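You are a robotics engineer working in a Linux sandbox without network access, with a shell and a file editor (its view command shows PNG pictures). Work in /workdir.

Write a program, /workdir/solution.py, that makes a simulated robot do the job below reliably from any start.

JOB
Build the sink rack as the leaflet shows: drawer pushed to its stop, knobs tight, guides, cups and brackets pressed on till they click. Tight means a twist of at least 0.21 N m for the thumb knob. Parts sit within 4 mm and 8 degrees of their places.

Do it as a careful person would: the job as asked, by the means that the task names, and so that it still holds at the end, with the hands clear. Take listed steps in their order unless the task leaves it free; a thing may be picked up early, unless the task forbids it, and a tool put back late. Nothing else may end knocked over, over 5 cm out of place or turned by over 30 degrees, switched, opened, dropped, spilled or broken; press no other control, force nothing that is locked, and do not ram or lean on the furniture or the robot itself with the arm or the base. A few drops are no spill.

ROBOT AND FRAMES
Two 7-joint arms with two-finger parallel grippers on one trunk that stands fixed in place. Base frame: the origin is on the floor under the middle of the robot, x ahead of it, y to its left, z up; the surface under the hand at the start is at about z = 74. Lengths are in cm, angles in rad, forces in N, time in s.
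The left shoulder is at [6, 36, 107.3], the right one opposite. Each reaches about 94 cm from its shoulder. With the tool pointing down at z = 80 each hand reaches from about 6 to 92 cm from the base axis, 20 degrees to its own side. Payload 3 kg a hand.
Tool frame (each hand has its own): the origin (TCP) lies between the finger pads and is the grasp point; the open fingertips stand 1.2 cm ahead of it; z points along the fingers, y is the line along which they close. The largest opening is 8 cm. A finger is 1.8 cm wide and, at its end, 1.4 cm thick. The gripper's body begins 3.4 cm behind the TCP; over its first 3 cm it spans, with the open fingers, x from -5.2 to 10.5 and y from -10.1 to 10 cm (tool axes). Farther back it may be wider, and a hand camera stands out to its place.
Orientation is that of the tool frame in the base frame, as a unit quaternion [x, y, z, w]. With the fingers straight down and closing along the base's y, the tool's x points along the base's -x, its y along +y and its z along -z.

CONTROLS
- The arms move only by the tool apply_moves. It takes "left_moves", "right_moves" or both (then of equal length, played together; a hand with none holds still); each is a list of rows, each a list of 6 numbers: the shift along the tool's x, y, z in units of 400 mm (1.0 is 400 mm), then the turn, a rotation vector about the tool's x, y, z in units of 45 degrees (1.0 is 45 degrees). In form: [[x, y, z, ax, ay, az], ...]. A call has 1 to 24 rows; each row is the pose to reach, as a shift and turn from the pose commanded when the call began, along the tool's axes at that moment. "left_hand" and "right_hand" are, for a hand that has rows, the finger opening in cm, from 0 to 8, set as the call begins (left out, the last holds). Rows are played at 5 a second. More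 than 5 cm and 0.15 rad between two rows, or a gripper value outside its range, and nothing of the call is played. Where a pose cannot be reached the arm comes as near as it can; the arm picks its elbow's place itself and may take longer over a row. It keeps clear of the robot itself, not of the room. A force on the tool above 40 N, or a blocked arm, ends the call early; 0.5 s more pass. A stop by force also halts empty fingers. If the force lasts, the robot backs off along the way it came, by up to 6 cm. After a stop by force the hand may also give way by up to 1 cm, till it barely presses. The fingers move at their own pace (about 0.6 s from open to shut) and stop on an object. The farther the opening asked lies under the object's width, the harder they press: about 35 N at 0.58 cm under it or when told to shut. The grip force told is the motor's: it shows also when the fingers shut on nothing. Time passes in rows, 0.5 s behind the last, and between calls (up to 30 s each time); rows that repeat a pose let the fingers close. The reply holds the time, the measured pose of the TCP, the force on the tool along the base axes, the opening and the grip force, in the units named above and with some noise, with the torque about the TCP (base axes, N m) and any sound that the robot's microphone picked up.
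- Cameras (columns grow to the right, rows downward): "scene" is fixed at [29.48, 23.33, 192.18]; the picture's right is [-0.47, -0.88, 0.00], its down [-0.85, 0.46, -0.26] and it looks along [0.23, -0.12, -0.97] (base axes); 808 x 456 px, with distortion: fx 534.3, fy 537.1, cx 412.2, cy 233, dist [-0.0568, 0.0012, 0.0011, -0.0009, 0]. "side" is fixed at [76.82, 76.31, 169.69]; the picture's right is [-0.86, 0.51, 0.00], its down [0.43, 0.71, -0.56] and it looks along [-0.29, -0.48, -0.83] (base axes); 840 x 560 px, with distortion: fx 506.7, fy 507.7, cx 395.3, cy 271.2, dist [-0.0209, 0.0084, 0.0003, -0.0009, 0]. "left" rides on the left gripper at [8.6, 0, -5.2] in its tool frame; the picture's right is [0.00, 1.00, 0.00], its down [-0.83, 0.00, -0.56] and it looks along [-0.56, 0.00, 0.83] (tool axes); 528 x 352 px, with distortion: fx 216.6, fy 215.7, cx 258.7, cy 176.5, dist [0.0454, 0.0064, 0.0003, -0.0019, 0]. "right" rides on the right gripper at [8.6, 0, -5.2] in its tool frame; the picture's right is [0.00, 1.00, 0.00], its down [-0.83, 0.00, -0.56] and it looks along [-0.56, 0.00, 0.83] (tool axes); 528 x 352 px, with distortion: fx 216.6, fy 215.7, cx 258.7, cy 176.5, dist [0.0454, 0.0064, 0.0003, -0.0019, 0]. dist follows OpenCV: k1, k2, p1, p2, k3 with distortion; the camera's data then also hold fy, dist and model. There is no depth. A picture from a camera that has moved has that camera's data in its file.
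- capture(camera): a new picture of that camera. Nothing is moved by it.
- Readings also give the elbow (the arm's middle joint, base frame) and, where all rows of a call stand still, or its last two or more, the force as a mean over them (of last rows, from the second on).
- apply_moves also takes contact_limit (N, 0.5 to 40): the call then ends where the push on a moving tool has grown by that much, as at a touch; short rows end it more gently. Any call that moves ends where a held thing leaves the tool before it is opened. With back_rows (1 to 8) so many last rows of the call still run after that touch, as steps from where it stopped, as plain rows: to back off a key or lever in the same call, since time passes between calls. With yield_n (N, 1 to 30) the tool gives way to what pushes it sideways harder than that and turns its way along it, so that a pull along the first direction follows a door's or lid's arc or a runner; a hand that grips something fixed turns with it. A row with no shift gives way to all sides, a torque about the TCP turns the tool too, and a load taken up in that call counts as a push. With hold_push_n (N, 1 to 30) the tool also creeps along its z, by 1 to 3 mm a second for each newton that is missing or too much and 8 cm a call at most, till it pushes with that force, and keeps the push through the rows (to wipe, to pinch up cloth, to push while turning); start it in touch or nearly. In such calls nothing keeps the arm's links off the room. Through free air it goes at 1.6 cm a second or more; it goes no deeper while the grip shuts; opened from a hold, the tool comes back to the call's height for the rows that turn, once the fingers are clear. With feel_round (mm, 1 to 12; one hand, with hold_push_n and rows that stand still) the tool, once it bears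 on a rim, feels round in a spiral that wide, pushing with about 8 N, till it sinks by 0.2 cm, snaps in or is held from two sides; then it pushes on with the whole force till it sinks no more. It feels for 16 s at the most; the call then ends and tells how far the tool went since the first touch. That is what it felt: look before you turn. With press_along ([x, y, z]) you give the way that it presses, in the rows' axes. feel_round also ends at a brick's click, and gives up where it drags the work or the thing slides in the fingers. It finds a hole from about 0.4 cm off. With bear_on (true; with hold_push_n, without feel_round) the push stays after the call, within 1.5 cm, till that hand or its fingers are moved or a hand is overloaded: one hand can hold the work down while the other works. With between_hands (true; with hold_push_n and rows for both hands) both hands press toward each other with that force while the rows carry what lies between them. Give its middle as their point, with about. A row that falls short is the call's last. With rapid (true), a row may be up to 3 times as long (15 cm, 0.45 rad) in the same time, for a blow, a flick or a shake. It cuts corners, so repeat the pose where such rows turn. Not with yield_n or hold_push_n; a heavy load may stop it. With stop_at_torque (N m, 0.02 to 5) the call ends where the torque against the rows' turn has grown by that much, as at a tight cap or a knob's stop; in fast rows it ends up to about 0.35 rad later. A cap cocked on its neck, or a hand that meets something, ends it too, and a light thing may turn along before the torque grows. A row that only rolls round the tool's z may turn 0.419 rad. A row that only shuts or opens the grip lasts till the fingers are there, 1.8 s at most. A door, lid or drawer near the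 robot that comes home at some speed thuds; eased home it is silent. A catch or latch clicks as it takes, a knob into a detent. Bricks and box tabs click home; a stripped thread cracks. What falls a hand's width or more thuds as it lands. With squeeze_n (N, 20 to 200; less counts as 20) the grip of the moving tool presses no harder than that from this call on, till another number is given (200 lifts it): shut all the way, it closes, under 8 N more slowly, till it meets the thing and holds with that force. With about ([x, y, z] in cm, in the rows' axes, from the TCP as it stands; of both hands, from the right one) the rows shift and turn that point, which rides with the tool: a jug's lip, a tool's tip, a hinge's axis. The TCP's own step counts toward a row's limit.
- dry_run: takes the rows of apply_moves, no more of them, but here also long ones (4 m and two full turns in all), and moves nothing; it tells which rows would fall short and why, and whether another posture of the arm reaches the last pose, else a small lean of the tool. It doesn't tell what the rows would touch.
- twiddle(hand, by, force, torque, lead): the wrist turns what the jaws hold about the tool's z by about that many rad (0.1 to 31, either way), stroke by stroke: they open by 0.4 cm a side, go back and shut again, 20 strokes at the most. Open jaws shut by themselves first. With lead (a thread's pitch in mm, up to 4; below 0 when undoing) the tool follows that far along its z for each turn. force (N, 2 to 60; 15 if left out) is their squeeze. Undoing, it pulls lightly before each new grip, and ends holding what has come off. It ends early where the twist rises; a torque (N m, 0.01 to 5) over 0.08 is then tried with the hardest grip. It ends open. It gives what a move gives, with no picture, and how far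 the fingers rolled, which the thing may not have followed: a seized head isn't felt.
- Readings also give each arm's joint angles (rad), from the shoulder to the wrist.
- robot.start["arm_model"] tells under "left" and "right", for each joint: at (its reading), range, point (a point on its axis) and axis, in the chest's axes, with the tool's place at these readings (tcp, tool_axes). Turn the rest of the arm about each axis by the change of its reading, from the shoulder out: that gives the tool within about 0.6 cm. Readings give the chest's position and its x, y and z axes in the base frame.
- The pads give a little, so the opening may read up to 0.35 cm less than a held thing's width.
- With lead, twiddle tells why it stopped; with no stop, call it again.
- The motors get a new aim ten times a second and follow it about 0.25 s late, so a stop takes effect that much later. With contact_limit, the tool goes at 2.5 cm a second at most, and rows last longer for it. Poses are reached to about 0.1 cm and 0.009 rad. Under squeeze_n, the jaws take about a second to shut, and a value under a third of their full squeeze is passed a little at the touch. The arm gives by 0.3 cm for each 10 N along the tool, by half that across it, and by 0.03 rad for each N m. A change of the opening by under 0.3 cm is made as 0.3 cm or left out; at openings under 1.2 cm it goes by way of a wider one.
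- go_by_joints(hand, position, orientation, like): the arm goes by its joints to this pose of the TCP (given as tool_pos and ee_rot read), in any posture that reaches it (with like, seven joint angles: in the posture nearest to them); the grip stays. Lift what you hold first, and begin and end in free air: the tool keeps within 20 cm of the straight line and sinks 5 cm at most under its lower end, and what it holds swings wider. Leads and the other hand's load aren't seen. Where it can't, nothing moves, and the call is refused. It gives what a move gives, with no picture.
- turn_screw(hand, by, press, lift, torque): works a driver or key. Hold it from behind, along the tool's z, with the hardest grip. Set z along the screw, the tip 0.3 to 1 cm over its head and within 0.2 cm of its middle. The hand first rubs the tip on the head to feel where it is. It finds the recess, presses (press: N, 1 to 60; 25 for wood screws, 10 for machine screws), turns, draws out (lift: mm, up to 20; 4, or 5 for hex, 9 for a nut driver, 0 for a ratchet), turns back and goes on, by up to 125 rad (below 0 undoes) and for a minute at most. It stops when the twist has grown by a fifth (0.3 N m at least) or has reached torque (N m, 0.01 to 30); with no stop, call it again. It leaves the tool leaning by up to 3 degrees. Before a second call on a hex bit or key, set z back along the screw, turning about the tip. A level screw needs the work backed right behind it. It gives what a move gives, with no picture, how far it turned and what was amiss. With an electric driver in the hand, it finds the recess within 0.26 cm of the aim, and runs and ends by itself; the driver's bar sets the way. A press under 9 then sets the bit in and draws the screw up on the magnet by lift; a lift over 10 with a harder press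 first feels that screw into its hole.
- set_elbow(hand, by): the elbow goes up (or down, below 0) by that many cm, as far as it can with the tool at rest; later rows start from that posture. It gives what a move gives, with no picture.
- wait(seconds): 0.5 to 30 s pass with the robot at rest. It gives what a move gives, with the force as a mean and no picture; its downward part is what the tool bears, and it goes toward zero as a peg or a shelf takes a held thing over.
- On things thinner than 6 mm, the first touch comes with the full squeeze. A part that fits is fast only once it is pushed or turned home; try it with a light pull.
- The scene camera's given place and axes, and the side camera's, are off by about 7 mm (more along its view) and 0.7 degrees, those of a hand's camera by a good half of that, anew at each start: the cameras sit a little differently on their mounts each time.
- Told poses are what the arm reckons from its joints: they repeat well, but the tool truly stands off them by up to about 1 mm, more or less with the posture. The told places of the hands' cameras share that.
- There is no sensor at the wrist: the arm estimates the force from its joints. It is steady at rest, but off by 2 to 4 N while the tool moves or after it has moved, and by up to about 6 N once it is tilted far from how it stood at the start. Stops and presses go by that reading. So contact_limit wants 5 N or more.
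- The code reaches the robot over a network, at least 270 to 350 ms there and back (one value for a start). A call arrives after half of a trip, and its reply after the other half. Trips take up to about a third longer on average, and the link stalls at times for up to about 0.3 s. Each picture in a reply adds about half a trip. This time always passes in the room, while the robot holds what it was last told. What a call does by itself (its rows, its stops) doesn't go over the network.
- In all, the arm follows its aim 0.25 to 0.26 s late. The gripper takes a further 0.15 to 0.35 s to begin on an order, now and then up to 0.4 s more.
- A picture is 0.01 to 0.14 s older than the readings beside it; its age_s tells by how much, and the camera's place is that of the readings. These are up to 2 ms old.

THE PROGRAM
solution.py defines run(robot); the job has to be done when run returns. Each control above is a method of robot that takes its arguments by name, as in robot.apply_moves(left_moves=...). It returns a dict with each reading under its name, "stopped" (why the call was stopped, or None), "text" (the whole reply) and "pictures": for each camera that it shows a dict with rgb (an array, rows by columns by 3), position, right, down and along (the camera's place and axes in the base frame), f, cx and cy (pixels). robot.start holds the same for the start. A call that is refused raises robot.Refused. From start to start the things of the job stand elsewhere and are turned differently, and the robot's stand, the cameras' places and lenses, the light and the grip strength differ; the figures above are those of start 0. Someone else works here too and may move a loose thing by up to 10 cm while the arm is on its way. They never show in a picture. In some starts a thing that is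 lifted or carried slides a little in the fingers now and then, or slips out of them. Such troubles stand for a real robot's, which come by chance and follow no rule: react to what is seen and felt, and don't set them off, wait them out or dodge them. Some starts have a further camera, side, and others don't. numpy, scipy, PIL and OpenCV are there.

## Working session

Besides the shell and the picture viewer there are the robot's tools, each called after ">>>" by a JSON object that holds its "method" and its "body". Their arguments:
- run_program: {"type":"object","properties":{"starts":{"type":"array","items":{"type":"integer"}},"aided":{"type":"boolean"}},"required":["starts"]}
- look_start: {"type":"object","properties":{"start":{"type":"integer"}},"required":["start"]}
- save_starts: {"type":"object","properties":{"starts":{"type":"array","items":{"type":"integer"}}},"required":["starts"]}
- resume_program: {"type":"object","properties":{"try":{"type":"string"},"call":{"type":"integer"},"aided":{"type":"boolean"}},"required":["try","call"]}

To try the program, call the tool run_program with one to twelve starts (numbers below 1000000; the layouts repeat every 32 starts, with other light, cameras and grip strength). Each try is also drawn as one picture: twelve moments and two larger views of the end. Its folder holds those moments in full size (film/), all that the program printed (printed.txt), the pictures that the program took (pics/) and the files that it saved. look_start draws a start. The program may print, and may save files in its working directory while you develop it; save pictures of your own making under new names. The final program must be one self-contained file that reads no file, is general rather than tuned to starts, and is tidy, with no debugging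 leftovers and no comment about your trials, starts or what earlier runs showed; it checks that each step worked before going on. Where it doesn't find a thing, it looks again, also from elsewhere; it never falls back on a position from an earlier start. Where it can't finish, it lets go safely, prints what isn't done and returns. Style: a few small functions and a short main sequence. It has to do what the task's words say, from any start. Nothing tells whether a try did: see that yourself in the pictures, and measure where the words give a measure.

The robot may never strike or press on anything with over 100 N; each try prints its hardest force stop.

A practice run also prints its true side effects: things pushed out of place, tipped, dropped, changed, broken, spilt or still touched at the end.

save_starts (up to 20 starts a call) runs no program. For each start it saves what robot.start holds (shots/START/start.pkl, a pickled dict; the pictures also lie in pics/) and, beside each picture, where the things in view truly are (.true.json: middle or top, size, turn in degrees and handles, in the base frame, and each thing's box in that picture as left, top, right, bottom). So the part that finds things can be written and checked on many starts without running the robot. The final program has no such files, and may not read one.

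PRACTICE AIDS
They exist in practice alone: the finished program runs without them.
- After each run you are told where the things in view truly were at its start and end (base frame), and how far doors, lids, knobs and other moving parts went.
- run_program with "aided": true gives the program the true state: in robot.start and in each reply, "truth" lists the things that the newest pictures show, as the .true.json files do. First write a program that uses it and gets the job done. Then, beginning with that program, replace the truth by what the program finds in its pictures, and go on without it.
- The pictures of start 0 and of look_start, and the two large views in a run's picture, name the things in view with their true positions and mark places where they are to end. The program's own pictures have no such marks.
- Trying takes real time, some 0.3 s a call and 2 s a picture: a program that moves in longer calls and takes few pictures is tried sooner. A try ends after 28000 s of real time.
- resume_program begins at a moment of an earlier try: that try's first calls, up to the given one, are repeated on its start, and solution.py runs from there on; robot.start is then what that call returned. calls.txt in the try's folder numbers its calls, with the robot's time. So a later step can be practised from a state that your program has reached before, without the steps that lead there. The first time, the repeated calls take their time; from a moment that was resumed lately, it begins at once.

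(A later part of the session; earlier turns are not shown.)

```bash
cd /workdir; cat src/g_hold.py
```

```text
# ------------------------------------------------------------------ choosing grips

HANDOVER = 3.0


def loosely(grip):
    """The grip as it is for letting go."""
    return replace(grip, play=max(0.3, (1.4 - grip.width) / 2), give=0.02)


def fitted_in(grip, pose, relief, points):
    """The grip, if need be narrower or shallower, so that the hand has room round a thing in that pose."""
    tool, best = pose @ grip.pose, replace(grip, cost=np.inf)
    for trial, extra in ((grip, 0), (replace(grip, play=min(grip.play, 0.4)), 1.2)):
        back = max(0, 0.1 - relief.headroom(carry(tool, hand_skin(trial.width, trial.opening)), relief.top)) / -tool[2, 2]
        room = back <= grip.give and outside(trial.boxes(), carry(inv(backed(tool, back + 0.25)), points))
        cost = grip.cost + extra + 4 * back + 4 * max(0, 0.7 - room) + 1 + tool[2, 2]
        if room > (0.12 if extra else 0.3) and cost < best.cost:
            best = replace(trial, pose=backed(grip.pose, back), cost=cost, give=grip.give - back)
        if room > 0.5 and back < 0.2:
            break
    return best


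def weigh_grips(arms, thing, grips, world):
    """Each grip as it suits the thing among those of the world, and its cost for each arm; endless where there is no way."""
    others = [other for other in world if other is not thing]
    relief = Relief(others, arms[0].shop.ground)
    points = np.vstack([carry(other.pose, other.kind.shape.points) for other in others])
    points = points[np.argsort(np.linalg.norm(points - thing.middle, axis=1))[:2500]]
    tools = thing.pose @ np.array([grip.pose for grip in grips])
    costs, upright = np.full((len(arms), len(grips)), np.inf), tools[:, 2, 2] < -0.6
    for arm, row in zip(arms, costs) if upright.any() else ():
        row[upright] = np.maximum(*(arm.costs(backed(tools[upright], way), relief)[0] for way in (0, 6)))
    grips = [fitted_in(grip, thing.pose, relief, points) if reached else grip for grip, reached in zip(grips, np.isfinite(costs).any(0))]
    return grips, costs + [grip.cost for grip in grips]


def grip_of(arm):
    return loosely(replace(arm.grip, pose=inv(arm.hold), cost=0))


def place_costs(arm, place):
    """What it costs to fit the load as it is held, for each of its like poses."""
    kind, grip = arm.load.kind, grip_of(arm)
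    grips = [replace(grip, pose=same @ grip.pose, cost=0 if grip.fits else np.inf) for same in kind.alike]
    return weigh_grips([arm], Thing(kind, place), grips, arm.shop.things)[1][0]


def pass_costs(kind, grip):
    """What it costs to pass the part from that grip to each grip of the other hand."""
    room = box_gaps(loosely(grip).boxes(), np.array([other.boxes() for other in kind.grips]),
                    inv(grip.pose) @ np.array([other.pose for other in kind.grips]))
    return np.where(room > 0.15, HANDOVER + 4 * np.maximum(0, 0.7 - room) + [other.cost for other in kind.grips], np.inf)


@functools.cache
def all_pass_costs(kind):
    rows = {family: pass_costs(kind, grip) for family, grip in {grip.family: grip for grip in kind.grips}.items()}
    return np.array([rows[grip.family] for grip in kind.grips])


def costs_to_go(shop, kind, place, world):
    """For each arm and each grip: the least cost of getting the part, so held, to its place."""
    fitting = [loosely(grip) for grip in kind.grips if grip.fits]
    costs, families = weigh_grips(shop.arms, Thing(kind, place), fitting, world)[1], np.array([grip.family for grip in fitting])
    direct = to_go = np.array([costs[:, families == grip.family].min(1, initial=np.inf) for grip in kind.grips]).T
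    for _ in range(3 * np.isinf(direct).any()):
        to_go = np.minimum(direct, (all_pass_costs(kind) + to_go[::-1, None]).min(2))
    return to_go


def best_pick(arms, thing, world, to_go=0):
    """The cost, arm and grip of the best way to take the thing."""
    grips, costs = weigh_grips(arms, thing, thing.kind.grips, world)
    side, k = np.unravel_index((costs + to_go + arms[0].shop.whims(costs)).argmin(), costs.shape)
    return (costs + to_go)[side, k], arms[side], grips[k]


# ------------------------------------------------------------------ holding

HELD = np.array([0.15, 0.06, 0.12, 0.025, 0.04, 0.02])
SLID = np.array([0.45, 0, 0.45, 0, 0.14, 0])


def tool_basis(tool, thing):
    """Turns steps along and about the tool's axes into steps of the thing about its middle."""
    basis = np.kron(np.eye(2), tool[:3, :3])
    basis[:3, 3:] = np.cross(tool[:3, :3].T, thing.middle - tool[:3, 3]).T
    return basis


def load_seen(arm, views):
    """The load as the views show it in the fingers."""
    kind, tool, others = arm.load.kind, arm.pose, arm.shop.things
    stayed = Thing(kind, tool @ arm.hold)
    basis, judge = tool_basis(tool, stayed), Judge(kind, stayed.middle, views, others)
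    slid = Thing(kind, judge.climb(stayed.pose, SLID, 50, basis)[1])
    merits = [np.sqrt(fit(thing, views, others, HELD, basis) * max(0, judge.score(thing.pose))) for thing in (stayed, slid)]
    has_slid = merits[1] > max(0.3, 1.15 * merits[0] + 0.02)
    DEBUG and print('  held', arm.side, len(views), round(arm.width, 2), np.round(merits, 2), *((twist(inv(tool) @ t.pose @ inv(arm.hold)) * [1, 1, 1, 57, 57, 57]).round(2) for t in (stayed, slid)[:1 + int(has_slid)]), 'SLID' * int(has_slid))
    return slid if has_slid else stayed


def strayed(thing, pose):
    """How far any point of the thing is from where it would be in that pose."""
    corners = thing.kind.shape.corners
    return np.linalg.norm(carry(thing.pose, corners) - carry(pose, corners), axis=1).max()


def see_load(arm, views):
    """Corrects by the views how the load sits in the fingers; returns by how much."""
    seen = load_seen(arm, views)
    change = strayed(seen, arm.pose @ arm.hold)
    arm.load.pose, arm.hold = seen.pose, inv(arm.pose) @ seen.pose
    return change


def creep(arm, goal, step=0.5, limit=12):
    """Moves gently to the goal; tells whether it got there without a touch."""
    stopped = arm.play(between(arm.pose, goal, step) + [goal], contact_limit=limit)['stopped']
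    DEBUG and stopped and print('  touch', np.round(gap(arm.pose, goal), 2), arm.reading('wrist_force'), stopped[-60:])
    return not stopped


def clasp(arm, thing, grip):
    """Moves in from in front of the grip and closes the fingers on the thing. A shallow grip goes as deep as it can."""
    goal = thing.pose @ grip.pose
    arm.slide(backed(goal, 2.8), 1.2, opening=grip.opening)
    if not (creep(arm, goal) if grip.give > 0.3 else creep(arm, backed(goal, 0.6)) and creep(arm, backed(goal, -0.25), 0.12, 7)):
        arm.slide(backed(arm.pose, 0.12))
    for _ in range(2):
        short = -(inv(goal) @ arm.pose)[2, 3]
        if short > min(grip.give, 0.3) + 0.2 or not arm.play([arm.pose] * 3, 0)['stopped']:
            break
    DEBUG and print('  clasp', arm.side, grip.width, arm.width, arm.reading('grasp_force'), arm.reading('wrist_force'), round(short, 2))
    if not -min(0.4, grip.width / 2) < arm.width - grip.width < 0.15 or arm.reading('grasp_force') < 20:
        arm.play([arm.pose] * 2, grip.opening)
        arm.slide(backed(goal, 6), 1)
        raise Trouble(f'the {arm.side} hand did not get hold of the {thing.kind.name}')
    arm.load, arm.grip, arm.hold = thing, grip, inv(backed(grip.pose, short))


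def let_go(arm):
    """Opens the fingers; the load stays where it is."""
    load, arm.load = arm.load, None
    load.pose = arm.pose @ arm.hold
    if not arm.other.load:
        arm.shop.things.append(load)
    arm.play([arm.pose] * 2, loosely(arm.grip).opening)


def press(arm, force, poses=(), rows=12, **options):
    """Pushes straight down with that force, and keeps the push through the poses."""
    reply = arm.play([arm.pose] * rows + list(poses), hold_push_n=force, press_along=(-arm.pose[2, :3]).tolist(), **options)
    DEBUG and print('  press', force, options, brief(reply))
    return reply


def come_before(arm, thing, grip, views):
    """Brings the open hand in front of the grip, and corrects the thing's pose by a last picture."""
    arm.travel(backed(thing.pose @ grip.pose, 6), WIDEST)
    view, before, others = capture(arm), thing.pose, arm.shop.without(thing)
    worth = merit(Thing(thing.kind, before), [view], others)
    DEBUG and print('  front', round(worth, 2))
    if worth < DOUBTFUL:
        raise Trouble(f'the {thing.kind.name} has moved')
    merit(thing, views + [view], others, thing.kind.slack(before) * (0.5, 0.5, 0.3, 0.1, 0.1, 0.5))
    DEBUG and print('  shift', np.round(gap(before, thing.pose), 2))


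def pick_up(shop, thing, views, to_go=0):
    """Lifts the thing that the views show; returns the arm that holds it."""
    cost, arm, grip = best_pick(shop.arms, thing, shop.things, to_go)
    DEBUG and print('pick', thing.kind.name, thing.middle.round(1), arm.side, grip.pose[:3, 3].round(1), grip.width, grip.play, round(cost, 1), round(grip.cost, 1), round(grip.give, 2), (thing.pose @ grip.pose)[:3, 2].round(2))
    if np.isinf(cost):
        raise Trouble(f'there is no way to take the {thing.kind.name}')
    come_before(arm, thing, grip, views)
    clasp(arm, thing, grip)
    shop.things.remove(thing)
    arm.slide(raised(arm.pose, 2.5), 0.6)
    arm.slide(raised(arm.pose, 3))
    DEBUG and load_seen(arm, [capture(arm)])
    return arm


# ------------------------------------------------------------------ moving things to where they can be taken

EASY, AWKWARD = 4.5, 6.0


def open_places(arm, world):
    """Poses in which the arm can lay its load on a flat, free part of the table, and their costs; the roomiest first."""
    shop, kind, count = arm.shop, arm.load.kind, 6000
    relief = Relief(world, shop.ground)
    ways = np.array([turn(Z, yaw) @ rest @ same for rest in kind.rests for same in kind.alike for yaw in range(0, 360, 15)])
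    upright = -(ways @ inv(arm.hold))[:, 2, 2]
    poses = ways[RANDOM.choice(np.flatnonzero(upright >= upright.max() - 0.05), count)]
    spots = RANDOM.uniform((30, -70), (85, 80), (count, 2))
    floors, corners = Relief.under(spots, relief.top), carry(poses, kind.shape.corners)
    poses[:, :3, 3] = np.c_[spots, floors - corners[..., 2].min(1)]
    points = carry(poses, kind.shape.points[::len(kind.shape.points) // 60])
    touching, cramped = (Relief.under(points, layer).max(1) > floors + 0.05 for layer in (relief.near, relief.wide))
    free = np.flatnonzero((floors < TABLE + 0.5) & ~touching & shop.on_table(points, 4.5).all(1))
    costs = 30 * cramped + Relief.under(spots, relief.crowding) + np.linalg.norm(spots - shop.base.middle[:2], axis=1) / 12
    free = free[np.argsort(costs[free])[:900]]
    costs = costs[free] + (arm.costs(poses[free] @ inv(arm.hold), relief)[0] if len(free) else 0)
    best = {tuple(spots[k] // 4): (cost, poses[k]) for cost, k in sorted(zip(costs, free), reverse=True) if cost < np.inf}
    return sorted(best.values(), key=lambda place: place[0])


def put_down(arm, later=(), to_go=0):
    """Lays the load where it is easily taken again, also among the things as they will stand later."""
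    shop, kind = arm.shop, arm.load.kind
    places = ((cost / 3 + min(50, best_pick(shop.arms, Thing(kind, pose), later or shop.things, to_go)[0]), pose)
              for cost, pose in open_places(arm, [*shop.things, *later])
              if np.isfinite(weigh_grips([arm], Thing(kind, raised(pose, 0.2)), [grip_of(arm)], shop.things)[1]).all())
    for _, pose in sorted(itertools.islice(places, 14), key=lambda place: place[0])[:3]:
        DEBUG and print('put down', kind.name, pose[:3, 3].round(1))
        tool = pose @ inv(arm.hold)
        arm.travel(raised(tool, 2.5))
        if not (creep(arm, raised(tool, 0.6)) and creep(arm, raised(tool, -0.7), 0.15, 6)):
            let_go(arm)
            return arm.withdraw(6)
    raise Trouble(f'there is no room to lay the {kind.name} down')


def pins(thing):
    """Grips that press with shut fingers on the top of the thing."""
    height = Relief.under(thing.middle[:2] + circle(0.9), Relief([thing], np.zeros(Relief.SIZE)).top).max()
    grips = [grip for yaw in range(0, 180, 30)
             for grip in pinch(np.r_[thing.middle[:2], height], -Z, turn(Z, yaw)[:3, 1], 0, leaning(20, 35), play=0, give=0.15)]
    return [replace(grip, pose=inv(thing.pose) @ grip.pose) for grip in grips]


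def free_ways(shop, thing, others):
    """Shifts by which the thing can slide without meeting anything, rolling or nearing the table's edge; the shortest first."""
    relief, points = Relief(others, shop.ground), carry(thing.pose, thing.kind.shape.points)
    axis = None if thing.kind.spin is None else thing.pose[:3, :3] @ thing.kind.spin

    def caught(way):
        return (Relief.under(points + way, relief.top) > points[:, 2] + 0.3).mean()

    def free(way):
        rolls = axis is not None and abs(axis[2]) < 0.8 and abs(np.cross(axis, way)[2]) > 1
        return not rolls and caught(way) <= caught(0) * (np.linalg.norm(way) < 2.5) and shop.on_table(points + way, 2.5).all()

    headings = [turn(Z, heading)[:3, 0] for heading in range(0, 360, 15)]
    for distance in range(1, 23):
        headings = [heading for heading in headings if free(distance * heading)]
        if distance in (2, 4, 6, 9, 13, 17, 22):
            yield from sorted((distance * heading for heading in headings), key=lambda way: Relief.under(thing.middle + way, relief.crowding))[:8]


def plan_drag(shop, thing, wanted):
    """The arm, the pin and the shift that draw the thing to the nearest place that is wanted, or None."""
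    others = [other for other in shop.without(thing) if not (thing.fitted and other.fitted)]
    grips, costs = weigh_grips(shop.arms, thing, pins(thing), shop.things)
    for way in free_ways(shop, thing, others) if np.isfinite(costs).any() else ():
        moved = [Thing(thing.kind, shift(way * part) @ thing.pose) for part in (0.35, 0.7, 1)]
        goal = laid_flat(moved[-1], others)[0]
        total = costs + (sum(weigh_grips(shop.arms, stage, grips, others)[1] for stage in moved) if wanted(goal) else np.inf)
        if np.isfinite(total).any():
            side, k = np.unravel_index((total + shop.whims(total)).argmin(), total.shape)
            return shop.arms[side], grips[k], way
    return None


def drag(thing, views, arm, pin, way):
    """Draws the thing along the table under the shut fingers."""
    DEBUG and print('drag', thing.kind.name, thing.middle.round(1), way.round(1), (thing.pose @ pin.pose)[:3, 2].round(2))
    come_before(arm, thing, pin, views)
    tool = thing.pose @ pin.pose
    arm.slide(backed(tool, 2.8), 1.2, opening=0)
    if creep(arm, raised(tool, 0.7)) and not creep(arm, raised(tool, -0.5), 0.15, 6):
        press(arm, 16 if thing.kind is BASE else 7, between(arm.pose, shift(way) @ arm.pose, 0.35), 3)
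        arm.shop.move(thing, shift(way) @ thing.pose)
    arm.withdraw(6)


def scrutinise(shop, thing):
    """Looks closely at the thing and corrects its pose and those of its neighbours; returns the views."""
    views = inspect(shop.handiest_arm(thing.middle), thing)
    if not views:
        shop.forget(thing)
        raise Trouble(f'the {thing.kind.name} is not where it was')
    for other in shop.without(thing):
        if np.linalg.norm(other.middle - thing.middle) < other.kind.shape.radius + thing.kind.shape.radius + 3 and not other.fitted:
            (settle if other.kind in COUNTS else refit)(other, views, shop.without(other))
    return views


def ease(shop, thing, *gone):
    """The cost of the easiest grip on the thing, once those others are gone."""
    return best_pick(shop.arms, thing, shop.without(thing, *gone))[0]


def way_out(shop, thing):
    """A drag that makes the thing easy to take, or at least possible, where it is not so now; else None."""
    cost = ease(shop, thing)
    drags = (plan_drag(shop, thing, lambda goal: ease(shop, goal, thing) < bar) for bar in (EASY, 2 * AWKWARD) if cost > bar + 1.5)
    return next(filter(None, drags), None)


def free_up(shop, thing):
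    """Looks at the thing and, if no grip on it is easy, drags it clear or takes a neighbour away. Returns views of it."""
    views = scrutinise(shop, thing)
    if plan := way_out(shop, thing):
        drag(thing, views, *plan)
        return scrutinise(shop, thing)
    for other in sorted(shop.without(thing), key=lambda other: other.kind.shape.radius) if np.isinf(ease(shop, thing)) else ():
        movable = other.kind in COUNTS and not other.fitted and (other.kind.shape.radius < 9 or shop.setbacks > 1)
        if movable and within(18, thing.middle)(other.middle) and max(ease(shop, thing, other), ease(shop, other)) < np.inf:
            put_down(pick_up(shop, other, scrutinise(shop, other)), finished(shop))
            return scrutinise(shop, thing)
    return views


def take(shop, things, to_go):
    """Takes the handiest of the things by a grip that leads to its place; returns the arm that holds it."""
    def effort(thing):
        cost = best_pick(shop.arms, thing, shop.things, to_go)[0]
        plan = np.isinf(cost) and way_out(shop, thing)
        freed = Thing(thing.kind, shift(plan[2]) @ thing.pose) if plan else thing
        return shop.whims(0) + (cost if cost < np.inf else 30 + min(20, ease(shop, freed, thing)))

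    for _ in range(3):
        thing = min(things, key=effort)
        views = free_up(shop, thing)
        cost, _, grip = best_pick(shop.arms, thing, shop.things, to_go)
        if np.isfinite(cost) and grip.cost < max(AWKWARD, ease(shop, thing) + 2):
            break
        put_down(pick_up(shop, thing, views), to_go=to_go)
    return pick_up(shop, thing, views, to_go)


# ------------------------------------------------------------------ passing from hand to hand

def meeting(giver, grip):
    """Poses of the two tools in which the other hand can take the load by that grip, or None."""
    shop, taker, count = giver.shop, giver.other, 9000
    tools = np.tile(SAME, (count, 1, 1))
    tools[:, :3, :3] = Rotation.random(count, random_state=RANDOM).as_matrix()
    tools[:, :3, 3] = RANDOM.uniform((42, -22, 84), (70, 28, 108), (count, 3))
    pairs = np.stack([tools, tools @ giver.hold @ grip.pose], axis=1)
    ahead = pairs[:, :, :3, 2]
    inward = ahead[..., 1] * -np.sign([giver.pivots[0, 1], taker.pivots[0, 1]])
    pairs = pairs[((inward > 0.1) & (ahead[..., 2] < 0.15) & (ahead[..., 0] > -0.5)).all(1) & shop.on_table(tools[:, :3, 3], 10)][:700]
    relief, spot = shop.relief(), pairs[:, 0, :3, 3]
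    costs = (spot[:, 2] - TABLE) / 20 + Relief.under(spot, relief.crowding) / 3
    for way in (0, 13):
        best = np.argsort(costs)[:700 if way == 0 else 60]
        pairs, costs, joints = pairs[best], costs[best], []
        for arm, goals in zip((giver, taker), backed(pairs, way).swapaxes(0, 1)):
            strain, postures = arm.costs(goals, relief)
            costs = costs + strain + np.linalg.norm(postures - arm.joints, axis=1) / 10
            costs[relief.headroom(carry(goals, arm.outline()[::3]), relief.wide) < 2] = np.inf
            joints.append(postures)
        costs[giver.arm_gaps(*joints) < 2] = np.inf
    DEBUG and print('  meeting', np.isfinite(costs).sum(), costs.min().round(1), pairs[costs.argmin(), 0, :3, 3].round(), pairs[costs.argmin(), :, :3, 2].round(2).tolist())
    return pairs[costs.argmin()] if np.isfinite(costs).any() else None


def hand_over(giver, grip, tools):
    """Passes the load to the other hand, which takes it by that grip."""
    taker, load = giver.other, giver.load
    try:
        taker.travel(backed(tools[1], 13), WIDEST, 2)
    except Blocked:
        giver.park()
        taker.travel(backed(tools[1], 13), WIDEST, 2)
    giver.travel(backed(tools[0], 13), None, 2)
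    if gap(taker.pose, backed(tools[1], 13))[0] > 1:
        taker.travel(backed(tools[1], 13), WIDEST, 2)
    giver.slide(tools[0])
    try:
        taker.slide(backed(tools[1], 6))
        see_load(giver, [capture(giver), capture(taker)])
        if not np.isfinite(pass_costs(load.kind, grip_of(giver))[load.kind.grips.index(grip)]):
            raise Trouble(f'the {load.kind.name} has slid in the fingers')
        clasp(taker, load, grip)
        let_go(giver)
        giver.withdraw(7)
        see_load(taker, [capture(taker), capture(giver)])
    finally:
        (giver if taker.load else taker).withdraw(9)


def fetch(shop, kind, place):
    """Gets a part of that kind into a hand that can fit it; returns that arm, and which of its like poses the part is to take."""
    in_the_way = [thing for thing in shop.loose(kind) if within(3.5, Thing(kind, place).middle)(thing.middle) and thing.middle[2] > place[2, 3] - 5]
    to_go = costs_to_go(shop, kind, place, shop.without(*in_the_way))
    if np.isinf(to_go).all():
        raise Trouble(f'no hand can reach the place of the {kind.name}')
    arm = shop.holder or take(shop, in_the_way or shop.loose(kind), to_go)
    for _ in range(6):
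        direct, onward = place_costs(arm, place), pass_costs(kind, grip_of(arm)) + to_go[shop.arms.index(arm.other)]
        DEBUG and print('  options', arm.side, direct.min().round(1), onward.min().round(1), onward.argmin())
        better = (kind.grips[k] for k in np.argsort(onward + shop.whims(onward))[:8] if onward[k] < direct.min())
        grip, tools = next(((grip, tools) for grip in better if (tools := meeting(arm, grip)) is not None), (None, None))
        if grip:
            hand_over(arm, grip, tools)
            arm = arm.other
        elif np.isfinite(direct).any():
            return arm, kind.alike[direct.argmin()]
        else:
            break
    put_down(arm, to_go=to_go)
    raise Trouble(f'that grip on the {kind.name} does not take it to its place')
```

```bash
cd /workdir; cat src/h_fit.py; cat dev/hooks.py dev/m_try.py dev/build.py
```

```text
# ------------------------------------------------------------------ fitting the parts

@dataclass(eq=False)
class Step:
    """One part and its `place` on the base. It goes in by `depth`, comes down `aside` (along its y) from its place,
    and is pressed with `force`; `carrier` is what it sits on."""
    kind: Kind
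    carrier: Kind
    place: np.ndarray
    depth: float
    force: float
    aside: float = 0.0


PLATE, UPPER = (shift(0, RACK_MIDDLE, PLATE_TOP + height) for height in (0, POST_LENGTH))
STEPS = [Step(GUIDE, BASE, PLATE @ shift(u * GUIDE_SPAN, 0, 0), 0.8, 28) for u in SIDES]
STEPS += [Step(DRAWER, BASE, PLATE @ shift(0, 1.14, 0), 2.0, 4, -0.9)]
STEPS += [Step(POST, BASE, PLATE @ shift(u, v, 0), 2.6, 12) for u, v in STUDS]
STEPS += [Step(SHELF, BASE, UPPER, 1.7, 8)]
STEPS += [Step(KNOB, SHELF, UPPER @ shift(u, v, SHELF_FLOOR), 1.35, 6) for u, v in STUDS]
STEPS += [Step(BRACKET, SHELF, UPPER @ shift(u * BRACKET_SPAN, -SHELF_WALL, SHELF_TOP) @ turn(Z, 180), 1.3, 30, 0.5) for u in SIDES]
STEPS += [Step(CUP, SHELF, UPPER @ shift(u * CUP_SPAN, SHELF_WALL, SHELF_TOP), 1.3, 30, 0.7) for u in SIDES]
STEPS += [Step(ROD, SHELF, UPPER @ shift(0, -SHELF_WALL - 2.75, SHELF_TOP - 1.32), 1.5, 6)]
SMALL, CLICKING, TIGHT = (KNOB, BRACKET, CUP, ROD), (GUIDE, BRACKET, CUP), 0.35


def place_of(shop, step):
    return shop.base.pose @ step.place


def finished(shop):
    """The finished rack, and the things that will still lie round it once the shelf is on."""
    left = [thing for thing in shop.things if not thing.fitted and (thing.kind in SMALL or thing.kind not in COUNTS)]
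    return left + [shop.base] + [Thing(step.kind, place_of(shop, step), True) for step in STEPS]


def make_room(shop):
    """Sets aside the small parts that the rack would hem in."""
    for thing in [thing for kind in SMALL for thing in shop.loose(kind) if within(30, shop.base.middle)(thing.middle)]:
        later = [other for other in finished(shop) if other is not thing]
        if best_pick(shop.arms, thing, later)[0] > EASY:
            with allowing_trouble():
                put_down(pick_up(shop, thing, free_up(shop, thing)), later)
            if shop.holder:
                put_down(shop.holder)


def bring_within_reach(shop):
    """Draws the base nearer if a knob would be beyond the arms' reach."""
    def farthest(base):
        return max(map(shop.reach, carry(base.pose, [(u, v, 0) for u, v in STUDS])))

    for _ in range(3):
        plan = farthest(shop.base) > FULL_REACH + 0.5 and plan_drag(shop, shop.base, lambda goal: farthest(goal) < FULL_REACH)
        if plan:
            drag(shop.base, [], *plan)
            find_rack(shop.handiest_arm(shop.base.middle), BASE)


def find_rack(arm, carrier):
    """Looks for the rack round where it stood, by its base or its shelf."""
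    shop, part = arm.shop, arm.shop.all(carrier)[0]
    views = close_views(arm, part, 3, 3)
    poses = [shift(x, y, 0) @ part.pose @ turn(Z, yaw) for x in range(-10, 11, 2) for y in range(-10, 11, 2) for yaw in range(-24, 25, 8)]
    stayed = Thing(carrier, part.pose)
    found = [(1.1 * refit(stayed, views, shop.without(part)), stayed.pose)]
    worth, pose = best_of(found + [likeliest(carrier, poses, views, [thing for thing in shop.things if not thing.fitted])])
    DEBUG and print('find rack', round(found[0][0], 2), round(worth, 2), pose is None or np.round(gap(pose, part.pose), 2))
    if worth < SURE:
        raise Trouble('the rack is not to be seen where it stood')
    shop.move(part, pose)
    see_rack(shop, carrier, views)


def see_rack(shop, carrier, views):
    """Corrects the pose of the rack by what the views show of its base or its shelf. Tells whether they agree with it."""
    part = shop.all(carrier)[0]
    seen = Thing(carrier, part.pose)
    agreement = fit(seen, views, shop.without(part), np.array([0.3, 0.3, 0.08, 0.003, 0.003, 0.015]))
    DEBUG and print('  rack', round(agreement, 2), round(Judge(carrier, seen.middle, views, shop.without(part)).score(seen.pose), 2), (twist(inv(part.pose) @ seen.pose) * [1, 1, 1, 57, 57, 57]).round(2))
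    if agreement > 0.2:
        shop.move(part, seen.pose)
    return agreement > 0.24


def line_up(arm, step, same, closely):
    """Brings the load over its place, looking on the way; returns the tool's pose when the load is home.
    The other hand looks too if asked to, or if the load seems to have slid."""
    def tool(height, aside):
        return place_of(shop, step) @ shift(0, aside, height) @ same @ inv(arm.hold)

    def look_down():
        views.append(capture(arm))
        views[-1].hands.append(Thing(step.kind, arm.pose @ arm.hold))

    shop, views = arm.shop, []
    arm.travel(tool(step.depth + 4.5, step.aside))
    look_down()
    if not see_rack(shop, step.carrier, views):
        find_rack(arm, step.carrier)
        arm.travel(tool(step.depth + 4.5, step.aside))
        views.clear()
        look_down()
    load = views[0].hands.pop()
    if closely or strayed(load_seen(arm, views), load.pose) > 0.2:
        views += close_views(arm.other, load, 1 + (step.kind is SHELF), 1, slants=(40, 55, 68), had=views)
        change = see_load(arm, views)
        arm.other.park()
        if change > 0.4 and np.isinf(place_costs(arm, place_of(shop, step))).all():
            raise Trouble(f'the {step.kind.name} has slid in the fingers')
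        load = arm.load
    for view in views:
        view.hands.append(load)
    creep(arm, tool(step.depth + 1.0, step.aside), 0.7, 10)
    look_down()
    see_rack(shop, step.carrier, views)
    creep(arm, tool(step.depth + 0.3, min(0, step.aside)), 0.7, 10)
    DEBUG and capture(arm)
    return tool(0, min(0, step.aside))


def sink(arm, home):
    """Lowers the load till it bears; returns how high over its place it is then."""
    creep(arm, raised(home, -0.2), 0.2, 7)
    DEBUG and print('  height', (arm.pose - home)[:3, 3].round(2))
    return (arm.pose - home)[2, 3]


def between_ribs(arm, home, along):
    """Tries a hook at some places along the wall and leaves it where it sinks deepest."""
    def tried(offset):
        goal = shift(along * offset) @ home
        arm.play(between(arm.pose, raised(arm.pose, 0.35), 0.2) + [raised(goal, 0.75)] * 2)
        return sink(arm, goal) + 0.25 * abs(offset)

    heights, clicks = {0: (arm.pose - home)[2, 3]}, arm.shop.clicks
    for offset in (0.17, -0.17, 0.34, -0.34):
        if arm.shop.clicks == clicks and (len(heights) < 3 or heights[0] > min(heights.values()) - 1e-6 > heights[offset / 2] - 0.12):
            heights[offset] = tried(offset)
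    if arm.shop.clicks == clicks:
        tried(min(heights, key=heights.get))


def lower(arm, step, home):
    """Lowers the load, feels for the way in where it catches, and presses it home. Tells whether it went in."""
    def height():
        return (arm.pose - home)[2, 3]

    shop, clicks = arm.shop, arm.shop.clicks
    caught = 0.92 if step.kind is KNOB else step.depth - 0.35
    if sink(arm, home) > caught:
        press(arm, 10, rows=4, feel_round=4)
        home = raised(arm.pose, -height())
    if height() > caught or step.kind is KNOB:
        return height() < caught
    if step.kind in (BRACKET, CUP) and shop.clicks == clicks:
        between_ribs(arm, home, place_of(shop, step)[:3, 0])
    for force in (step.force / 2, step.force, step.force) if step.kind in CLICKING else (step.force,):
        if shop.clicks == clicks:
            press(arm, force)
    DEBUG and print('  height', (arm.pose - home)[:3, 3].round(2))
    return shop.clicks > clicks if step.kind in CLICKING else height() < 0.3


def seat(arm, step, same):
    """Puts the load into its place; the drawer is pushed to its stop."""
    for attempt in range(3):
        if lower(arm, step, line_up(arm, step, same, attempt > 0 or step.kind is SHELF)):
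            break
        DEBUG and capture(arm)
        arm.slide(raised(arm.pose, step.depth + 1), 0.5)
    else:
        put_down(arm)
        raise Trouble(f'the {step.kind.name} does not go into its place')
    if step.kind is DRAWER:
        creep(arm, shift(place_of(arm.shop, step)[:3, 1] * (0.2 - step.aside)) @ raised(arm.pose, 0.03), 0.2, 8)
    DEBUG and capture(arm)


def tighten(arm, step):
    """Screws down the knob that the hand has set on its stud, till it is tight."""
    shop, knob = arm.shop, arm.load
    knob.pose, arm.load = arm.pose @ arm.hold, None
    shop.things.append(knob)
    for angle in (3.1, 10, 12, 12, 12, 12):
        reply = shop.call('twiddle', hand=arm.side, by=angle, force=20, torque=TIGHT, lead=0.3)
        DEBUG and print('  twiddle', brief(reply), arm.reading('ft_torque'), arm.reading('wrist_force'), arm.width, arm.joints[6])
        views, place = [capture(arm)], place_of(shop, step)
        worth = merit(knob, views, shop.without(knob), np.array([0.1, 0.1, 0.3, 0.01, 0.01, 0]))
        DEBUG and print('  knob', round(worth, 2), carry(inv(place), knob.pose[:3, 3]).round(2), carry(inv(place), arm.pose[:3, 3]).round(2))
        if reply['stopped']:
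            break
        arm.slide(frame(carry(place, (0, 0, 2.7 + FINGERTIP)), -Z, arm.pose[:3, 1]), 0.4)
    return 'torque asked for' in (reply['stopped'] or '')


def sits_right(arm, step, thing, same):
    """Whether the pictures show the part in its place; corrects its pose."""
    shop, views = arm.shop, [capture(arm)]
    for count in (1, 2):
        views += close_views(arm, thing, count, had=views)
        see_rack(shop, step.carrier, views)
        home = Thing(step.kind, place_of(shop, step) @ same)
        thing.pose = home.pose
        worth = merit(thing, views, shop.without(thing))
        distance, angle = np.linalg.norm(thing.middle - home.middle), step.kind.angle(thing.pose, home.pose)
        DEBUG and print('check', step.kind.name, round(worth, 2), shop.clicks, (twist(inv(home.pose) @ thing.pose) * [1, 1, 1, 57, 57, 57]).round(2), round(distance, 2), round(angle, 1))
        if worth > DOUBTFUL and distance < 0.35 and angle < 7:
            return True
    return False


def mount(shop, step):
    """Fetches the part of that step and fits it. A part is in when it has clicked, is tight or is seen in its place."""
    if shop.missing(step.kind) and not shop.loose(step.kind) and not shop.holder:
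        look_again(shop, step.kind)
    if not shop.loose(step.kind) and not shop.holder:
        raise Trouble(f'a {step.kind.name} is nowhere to be seen')
    arm, same = fetch(shop, step.kind, place_of(shop, step))
    thing = arm.load
    seat(arm, step, same)
    if step.kind is KNOB:
        done = tighten(arm, step)
    else:
        let_go(arm)
        done = step.kind in CLICKING
    with allowing_trouble():
        arm.withdraw(6)
    DEBUG and done and sits_right(arm, step, thing, same)
    if not (done or step.kind is not KNOB and sits_right(arm, step, thing, same)):
        raise Trouble(f'the {step.kind.name} does not sit right')
    thing.pose, thing.fitted = place_of(shop, step) @ same, True


# ------------------------------------------------------------------ the job

@contextlib.contextmanager
def allowing_trouble():
    try:
        yield
    except Trouble as trouble:
        print(trouble)


def persist(shop, step):
    """Does the step, trying again where something goes wrong. Tells whether it is done."""
    for shop.setbacks in range(6):
        with allowing_trouble():
            if shop.holder and shop.holder.load.kind is not step.kind:
                put_down(shop.holder, finished(shop))
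            if step.carrier is BASE and not shop.holder:
                make_room(shop)
            if step.kind in (GUIDE, DRAWER) and not shop.holder:
                bring_within_reach(shop)
            mount(shop, step)
            return True
    return False


def stand_clear(shop):
    """Lays down what is still held and takes both hands away from the rack."""
    if shop.holder:
        with allowing_trouble():
            put_down(shop.holder)
    for arm in shop.arms:
        with allowing_trouble():
            arm.park()


def run(robot):
    shop, steps = Shop(robot), list(STEPS)
    with allowing_trouble():
        take_stock(shop)
        while steps and persist(shop, steps[0]):
            steps.pop(0)
    stand_clear(shop)
    print('Not fitted: ' + ', '.join(step.kind.name for step in steps) if steps else 'The rack is built.')
import os,pickle,time,builtins,traceback
START=int(os.getcwd().split('start')[-1]) if 'start' in os.getcwd() else -1
_log=open('log.txt','w'); _states=[]; _shop=[]
DEBUG=1
KINDS={k:v for k,v in list(globals().items()) if isinstance(v,Kind)}; KNAME={v:k for k,v in KINDS.items()}
def print(*a):
    t=_shop[0].readings['clock'] if _shop else 0
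    builtins.print('%4.0f'%t,*a,file=_log,flush=True)
def say(*a): print(*a); builtins.print(*a)
def state_of(shop):
    pack=lambda t:(KNAME[t.kind],t.pose.copy(),t.fitted)
    return dict(clock=shop.readings['clock'],calls=shop.ncalls,things=[pack(t) for t in shop.things],
      arms={a.side:dict(pose=a.pose,width=a.width,fix=a.camera_fix,hold=a.hold,load=a.load and pack(a.load),joints=a.joints) for a in shop.arms})
_init,_call,_capture=Shop.__init__,Shop.call,capture
def _i(self,robot): _init(self,robot); self.ncalls=0; _shop[:]=[self]
def _c(self,name,**kw):
    self.ncalls+=1; r=_call(self,name,**kw)
    for l in r.get('text','').split('\n'):
        if 'heard' in l: print('SOUND',l[:100])
    if r.get('stopped') and ('contact_limit' not in kw or 'left the' in r['stopped']): print('STOP',self.ncalls,r['stopped'][:150])
    return r
Shop.__init__,Shop.call=_i,_c
def capture(arm):
    v=_capture(arm); s=state_of(arm.shop); s['side']=arm.side; _states.append(s); v.number=arm.shop.ncalls
    with open('states.pkl','ab') as f: pickle.dump(s,f)
    return v
def snapshot(shop,name='end'):
    s=state_of(shop); s.update(table=None if shop.table is None else shop.table.astype(np.float16),ground=shop.ground.astype(np.float16)); pickle.dump(s,open(name+'.pkl','wb'))
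def checkpoint(shop,name):
    if not any(a.load for a in shop.arms) or 1:
        shop.call('wait',seconds=0.5)
    d=dict(state_of(shop),table=None if shop.table is None else shop.table.astype(np.float16),ground=shop.ground.astype(np.float16),fitted=[t.fitted for t in shop.things],
           start={k:v for k,v in shop.first.items() if k!='pictures'},grips={a.side:a.load and vars(a.grip) for a in shop.arms},
           extra={k:getattr(shop,k) for k in getattr(shop,'KEEP',())})
    pickle.dump(d,open('cp_%s.pkl'%name,'wb')); print('CHECKPOINT',name,shop.ncalls)
def restore(robot):
    import json
    if 'arm_model' in robot.start and robot.start['clock']<1: shop=Shop(robot); shop.first=robot.start; return shop,None
    import glob
    cps=[(f,pickle.load(open(f,'rb'))) for f in glob.glob('/workdir/runs/*_start%d/cp_*.pkl'%START)]
    f,d=min(cps,key=lambda c:abs(c[1]['clock']-robot.start['clock'])+np.abs(c[1]['arms']['left']['joints']-robot.start['left_joint angles']).sum()*20+np.abs(c[1]['arms']['right']['joints']-robot.start['right_joint angles']).sum()*20)
    class R: start=d['start']
    shop=Shop(R); shop.robot=robot; shop.first=d['start']; shop.readings.update(robot.start); shop.ncalls=d['calls']
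    mk=lambda p:Thing(KINDS[p[0]],p[1])
    shop.things=[mk(p) for p in d['things']]
    for t,k in zip(shop.things,d['fitted']): t.fitted=k
    for a in shop.arms:
        s=d['arms'][a.side]; a.camera_fix,a.hold=s['fix'],s['hold']
        if s['load']: a.load=mk(s['load']); a.grip=Grip(**d['grips'][a.side])
    shop.table,shop.ground,shop.known=d['table'] if d['table'].dtype!=np.uint8 else d['table']*20.-10,d['ground'].astype(np.float32),True
    shop.__dict__.update(d.get('extra',{}))
    say('resumed',f,d['clock'],robot.start['clock']); return shop,f.split('cp_')[-1][:-4]

def brief(reply):
    return ' | '.join(l for l in reply['text'].split('\n') if not l.startswith(('left_','right_','chest','clock')) and 'joints allow' not in l).replace('; the commanded pose is now the measured one','')

def borrow(robot):
    """the map of an earlier try of this start, to skip the stock taking"""
    import glob
    f=sorted(glob.glob('/workdir/runs/*_start%d/cp_0.pkl'%START))
    f=[x for x in f if os.path.dirname(x)!=os.getcwd()][-1]; d=pickle.load(open(f,'rb')); shop=Shop(robot); shop.first=robot.start
    shop.things=[Thing(KINDS[p[0]],p[1],p[2]) for p in d['things']]
    for a in shop.arms: a.camera_fix=d['arms'][a.side]['fix']
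    shop.table,shop.ground,shop.known=d['table'] if d['table'].dtype!=np.uint8 else d['table']*20.-10,d['ground'].astype(np.float32),True
    return shop
def run(robot):
    import resource
    shop,name=restore(robot); t=time.process_time(); failed=[]
    try:
        if name is None: take_stock(shop); name='0'
        for k in range(int(name),17):
            checkpoint(shop,k)
            try: ok=persist(shop,STEPS[k])
            except Exception: ok=False; say(traceback.format_exc()[-700:])
            if not ok:
                failed.append(k)
                if k<8 or len(failed)>1: break
            if shop.readings['clock']>LIMIT: failed.append('time'); break
        checkpoint(shop,k+1)
        stand_clear(shop)
    except Exception: say(traceback.format_exc())
    snapshot(shop); say('failed',failed,'cpu',round(time.process_time()-t),'MB',resource.getrusage(0).ru_maxrss//1000)
LIMIT=3600
import glob,sys
parts=[open(f).read() for f in sorted(glob.glob('/workdir/src/[a-z]_*.py'))]
for f in sys.argv[1:]: parts.append('\n\n'+open(f).read())
open('/workdir/solution.py','w').write(''.join(parts))
compile(''.join(parts),'s','exec'); print(''.join(parts).count('\n'),'lines')
```

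```bash
cd /workdir/dev; cat off.py rs.py sh.py lg.py ed.py lib.py; ls ../runs | tail -30; df -h /workdir | tail -1
```

```text
"""offline views from saved pictures"""
from lib import *
import json,glob,time,pickle
from crop import pics,grid
class FakeArm:
    def __init__(s,side): s.side=side; s.camera_fix=SAME; s.width=8.0; s.other=s; s.pose=SAME; s.load=None
class Far: load=None; width=8.0; pose=shift(0,0,300)
def load_views(files,width=8.0):
    arms={k:FakeArm(k) for k in('left','right')}; out=[]
    for f in files:
        d=json.load(open(f[:-4]+'.json')); d['rgb']=cv2.imread(f)[:,:,::-1]; a=arms['left' if 'left' in f.split('/')[-1] else 'right']; a.width=width
        a.pose=frame(d['position'],d['along'],np.array(d['down']))@inv(MOUNT); a.other=Far; v=View(a,d); v.name=f; out.append(v)
    return out
def truth(s): 
    T={}
    for f in glob.glob(f'/workdir/shots/{s%32}/pics/*.true.json'):
        for t in json.load(open(f))['things']: T[(t['name'],tuple(t['centre']))]=t
    return list(T.values())
def draw(view,things,s=1.0,g=1.2,mask=False):
    im=cv2.resize(view.rgb[:,:,::-1],None,fx=s,fy=s,interpolation=cv2.INTER_CUBIC); im=(255*(im/255.)**(1/g)).astype(np.uint8)
    if mask: im[cv2.resize(view.free,im.shape[1::-1])==0,2]=160
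    for t in things:
        sh=t.kind.shape; i,c=sh.seen_from(carry(inv(t.pose),view.pose[:3,3])); P=carry(t.pose,sh.points[i]); P=P[view.shows(P)]
        P=P[~view.hidden(P,[o for o in things if o is not t])]
        for u in (view.pixels(P)+0.5)*s-0.5: cv2.circle(im,(int(u[0]*16),int(u[1]*16)),10,(255,255,0),-1,cv2.LINE_AA,4)
    return im
def zoom(view,things,centre,half,size=400,g=1.3):
    u=view.pixels(np.array(centre,float)); r=half*216/max(3,carry(inv(view.pose),centre)[2]); s=size/2/r
    M=np.array([[s,0,size/2-s*u[0]],[0,s,size/2-s*u[1]]]); im=cv2.warpAffine(view.rgb[:,:,::-1],M,(size,size),flags=cv2.INTER_CUBIC); im=(255*(im/255.)**(1/g)).astype(np.uint8)
    for t in things:
        sh=t.kind.shape; i,c=sh.seen_from(carry(inv(t.pose),view.pose[:3,3])); P=carry(t.pose,sh.points[i]); P=P[view.shows(P)]
        P=P[~view.hidden(P,[o for o in things if o is not t])]
        for u in view.pixels(P)@M[:,:2].T+M[:,2]: cv2.circle(im,(int(u[0]*16),int(u[1]*16)),14,(255,255,0),-1,cv2.LINE_AA,4)
    return im
class Run:
    """views and states of a try"""
    def __init__(s,run,start=None):
        s.dir=glob.glob('/workdir/runs/%03d_start%s*'%(run,'' if start is None else start))[0] if start is None else '/workdir/runs/%03d_start%d'%(run,start)
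        s.states=[]; f=open(s.dir+'/states.pkl','rb')
        try:
            while 1: s.states.append(pickle.load(f))
        except EOFError: pass
        s.files=[p for p in sorted(glob.glob(s.dir+'/pics/*.png'),key=lambda f:int(f.split('/')[-1].split('_')[0])) if '/000_' not in p][-len(s.states):]
        s.arms={k:FakeArm(k) for k in('left','right')}; s.arms['left'].other=s.arms['right']; s.arms['right'].other=s.arms['left']
        s.calls=[t['calls'] for t in s.states]; s.clocks=[t['clock'] for t in s.states]
        try: s.end=pickle.load(open(s.dir+'/end.pkl','rb'))
        except Exception: s.end=s.states[-1]
    def view(s,i,fix=None):
        st=s.states[i]
        for k,a in s.arms.items():
            d=st['arms'][k]; a.pose,a.width,a.hold=d['pose'],d['width'],d['hold']; a.load=d['load'] and s.thing(d['load']); a.camera_fix=s.end['arms'][k]['fix']
        d=json.load(open(s.files[i][:-4]+'.json')); d['rgb']=cv2.imread(s.files[i])[:,:,::-1]; v=View(s.arms[st['side']],d); v.i=i; v.clock=st['clock']; return v
    def at(s,t0,t1=None): return [s.view(i) for i,c in enumerate(s.clocks) if t0<=c<=(t1 or t0+1)]
    def before(s,t,n): return [s.view(i) for i in [i for i,c in enumerate(s.clocks) if c<=t+0.6][-n:]]
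    def thing(s,p): return Thing(globals()[p[0]],p[1].copy(),p[2])
    def things(s,i=None): return [s.thing(p) for p in (s.end if i is None else s.states[i])['things']]
def label(im,text): cv2.putText(im,text,(4,14),0,0.5,(0,0,255),1); return im
def save(ims,n,name='a'): cv2.imwrite('/workdir/v/%s.png'%name,grid(ims,n))

def held(r,i):
    """the loads as known just after picture i"""
    st=r.states[i]; nx=r.states[min(i+1,len(r.states)-1)]; out=[]
    for k,d in st['arms'].items():
        if d['load']: out.append(Thing(globals()[d['load'][0]],d['pose']@(nx['arms'][k]['hold'] if nx['arms'][k]['load'] else d['hold'])))
    return out
def show(run,start,t0,t1,n=3,s=1.0,name='a',model=True,step=1):
    r=Run(run,start); ims=[]
    for v in r.at(t0,t1)[::step]:
        ims.append(label(draw(v,(r.things(min(v.i+1,len(r.states)-1))+held(r,v.i)) if model else [],s),'%d %s'%(v.clock,v.arm.side)))
    save(ims,n,name); return r
"""a Shop as it was at a picture of a run"""
from plan import *
def shop_at(run,start,t):
    r=Run(run,start); i=max(k for k,c in enumerate(r.clocks) if c<=t+0.6); st=r.states[i]
    shop=shop_of(r.dir+'/cp_0.pkl'); shop.things=r.things(i)
    for a in shop.arms:
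        d=st['arms'][a.side]; R=shop.readings
        R[a.side+'_tool_pos'],R[a.side+'_ee_rot'],R[a.side+'_joint angles'],R[a.side+'_width']=d['pose'][:3,3],Rotation.from_matrix(d['pose'][:3,:3]).as_quat(),d['joints'],d['width']
        a.hold,a.camera_fix,a.load=d['hold'],d['fix'],d['load'] and r.thing(d['load'])
        if a.load: a.grip=min(a.load.kind.grips,key=lambda g:np.abs(g.pose-inv(a.hold)).sum())
    return shop,r
from off import *
import sys
a=sys.argv[1:]; show(int(a[0]),int(a[1]),float(a[2]),float(a[3]),int(a[4]) if len(a)>4 else 3,float(a[5]) if len(a)>5 else 1.0,model=len(a)<7)
import sys,glob,re
run,start=sys.argv[1:3]; t0=float(sys.argv[3]) if len(sys.argv)>3 else 0; t1=float(sys.argv[4]) if len(sys.argv)>4 else 1e9; w=int(sys.argv[5]) if len(sys.argv)>5 else 170
on=False
for l in open('/workdir/runs/%03d_start%s/log.txt'%(int(run),start)):
    m=re.match(r'\s*(\d+) ',l)
    if m: on=t0<=float(m.group(1))<=t1
    if on: print(re.sub(r' +',' ',l.rstrip())[:w])
def sub(f,a,b,n=1):
    f='/workdir/src/'+f if '/' not in f else f
    s=open(f).read(); assert a in s,(f,a); open(f,'w').write(s.replace(a,b,n))
def cut(f,a,b,new):
    """replace from marker a up to (not including) marker b"""
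    f='/workdir/src/'+f if '/' not in f else f
    s=open(f).read(); i=s.index(a); j=s.index(b,i+1) if b else len(s); open(f,'w').write(s[:i]+new+s[j:])
"""loads the src modules into one namespace"""
import glob as _g
for _f in sorted(_g.glob('/workdir/src/[a-z]_*.py')): exec(compile(open(_f).read(),_f,'exec'),globals())
np.set_printoptions(precision=2,suppress=True,linewidth=200)
017_start20
017_start22
017_start23
017_start4
017_start6
017_start7
017_start9
018_start1
018_start11
018_start17
018_start3
018_start4
018_start5
019_start1
019_start17
019_start3
019_start5
020_start18
021_start0
021_start10
021_start13
021_start16
021_start2
021_start21
021_start24
021_start25
021_start26
021_start28
021_start30
021_start31
/dev/vda        252G  3.8G   78G   5% /
```

```bash
cd /workdir/runs; for s in 0 2 10 13 16 21 24 25 26 28 30 31; do echo "== $s"; grep -E "(inspect|gather) drawer" 021_start$s/log.txt | head -6; grep -A1 "pick drawer" 021_start$s/log.txt | grep front | head -3; done
```

```text
== 0
  55 gather drawer 0.73 [62.8 -9.  78.1]
 182 inspect drawer [62.7 -9.  77.3] 2 0.87 [0.  0.1]
 665 inspect drawer [62.8 -9.2 77.4] 2 0.89 [0.2 0.1]
 674   front 0.46
== 2
  49 gather drawer 0.68 [ 72.8 -19.   77. ]
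 178 inspect drawer [ 72.8 -19.   77.4] 2 0.99 [0.1 0. ]
 537 inspect drawer [ 72.7 -19.1  77.3] 2 0.91 [0. 0.]
 540   front 1.01
== 10
  51 gather drawer 0.31 [ 60.4 -11.8  77. ]
== 13
  50 gather drawer 0.59 [ 64.5 -19.   77. ]
 185 inspect drawer [ 64.3 -19.   77.4] 2 0.67 [1.000e-01 1.799e+02]
== 16
  47 gather drawer 0.62 [ 77.2 -12.7  77. ]
 177 inspect drawer [ 77.6 -12.5  77.4] 2 1.03 [1.6 0.2]
== 21
  49 gather drawer 0.93 [ 77.7 -13.9  77.2]
 182 inspect drawer [ 77.8 -14.   77.4] 2 0.98 [0.2 0.4]
 763 inspect drawer [ 77.7 -14.1  77.3] 2 1.03 [0.1 0.2]
 767   front 0.92
== 24
  49 gather drawer 0.48 [ 63.  -13.7  77. ]
 176 inspect drawer [ 62.8 -14.1  77.4] 2 1.02 [0.  0.3]
 633 inspect drawer [ 62.8 -14.1  77.4] 2 0.58 [0.  0.1]
 641 inspect drawer [ 62.7 -14.1  77.4] 2 0.6 [0. 0.]
 658 inspect drawer [ 62.7 -14.2  77.4] 3 0.69 [0.  0.1]
 668   front 0.45
== 25
  51 gather drawer 0.81 [67.4 -9.2 76.9]
 180 inspect drawer [67.6 -9.  77.4] 2 0.97 [0.1 0.1]
 798 inspect drawer [68.  -8.9 77.4] 2 0.46 [0.4 0.6]
 806 inspect drawer [67.6 -9.  77.3] 2 0.5 [0.1 0.2]
 822 inspect drawer [67.6 -8.9 77.4] 3 0.64 [0.1 0.1]
 842   front 0.91
== 26
  49 gather drawer 0.73 [ 72.9 -29.2  77. ]
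 176 inspect drawer [ 72.7 -29.   77.4] 2 0.94 [0.  0.1]
 832 inspect drawer [ 72.7 -28.9  77.4] 2 0.51 [0.1 0.5]
 840 inspect drawer [ 72.7 -28.9  77.4] 2 0.52 [0.  0.1]
 858 inspect drawer [ 72.7 -29.   77.4] 3 0.6 [0.  0.1]
 875 gather drawer 0.5 [ 72.7 -29.   77.4]
 935   front 0.44
== 28
  50 gather drawer 0.72 [ 78.  -24.2  77. ]
 177 inspect drawer [ 77.7 -23.7  77.4] 2 0.89 [0.3 0.6]
 605 inspect drawer [ 77.8 -24.   77.4] 2 0.75 [0.2 0.4]
 611   front 0.78
== 30
  49 gather drawer 0.62 [ 65.  -29.1  77. ]
 174 inspect drawer [ 64.4 -29.   77.3] 2 0.59 [1.000e-01 1.799e+02]
 182 inspect drawer [ 62.7 -28.9  77.3] 2 0.6 [0.  0.2]
 194 inspect drawer [ 62.8 -28.9  77.3] 3 0.69 [0.1 0. ]
 684 inspect drawer [ 62.9 -29.   77.4] 2 0.86 [0.2 0.1]
 688   front 0.46
== 31
  50 gather drawer 1.05 [ 64.2 -23.4  77. ]
 180 inspect drawer [ 64.5 -23.4  77.4] 2 0.52 [0. 0.]
 188 inspect drawer [ 64.5 -23.4  77.4] 2 0.57 [0.  0.1]
 200 inspect drawer [ 64.5 -23.4  77.4] 3 0.66 [0.  0.2]
 882 inspect drawer [ 64.5 -23.4  77.4] 2 0.56 [0. 0.]
 889 inspect drawer [ 64.5 -23.4  77.4] 2 0.58 [0. 0.]
 918   front 0.33
 941   front 0.32
 962   front 0.4
```

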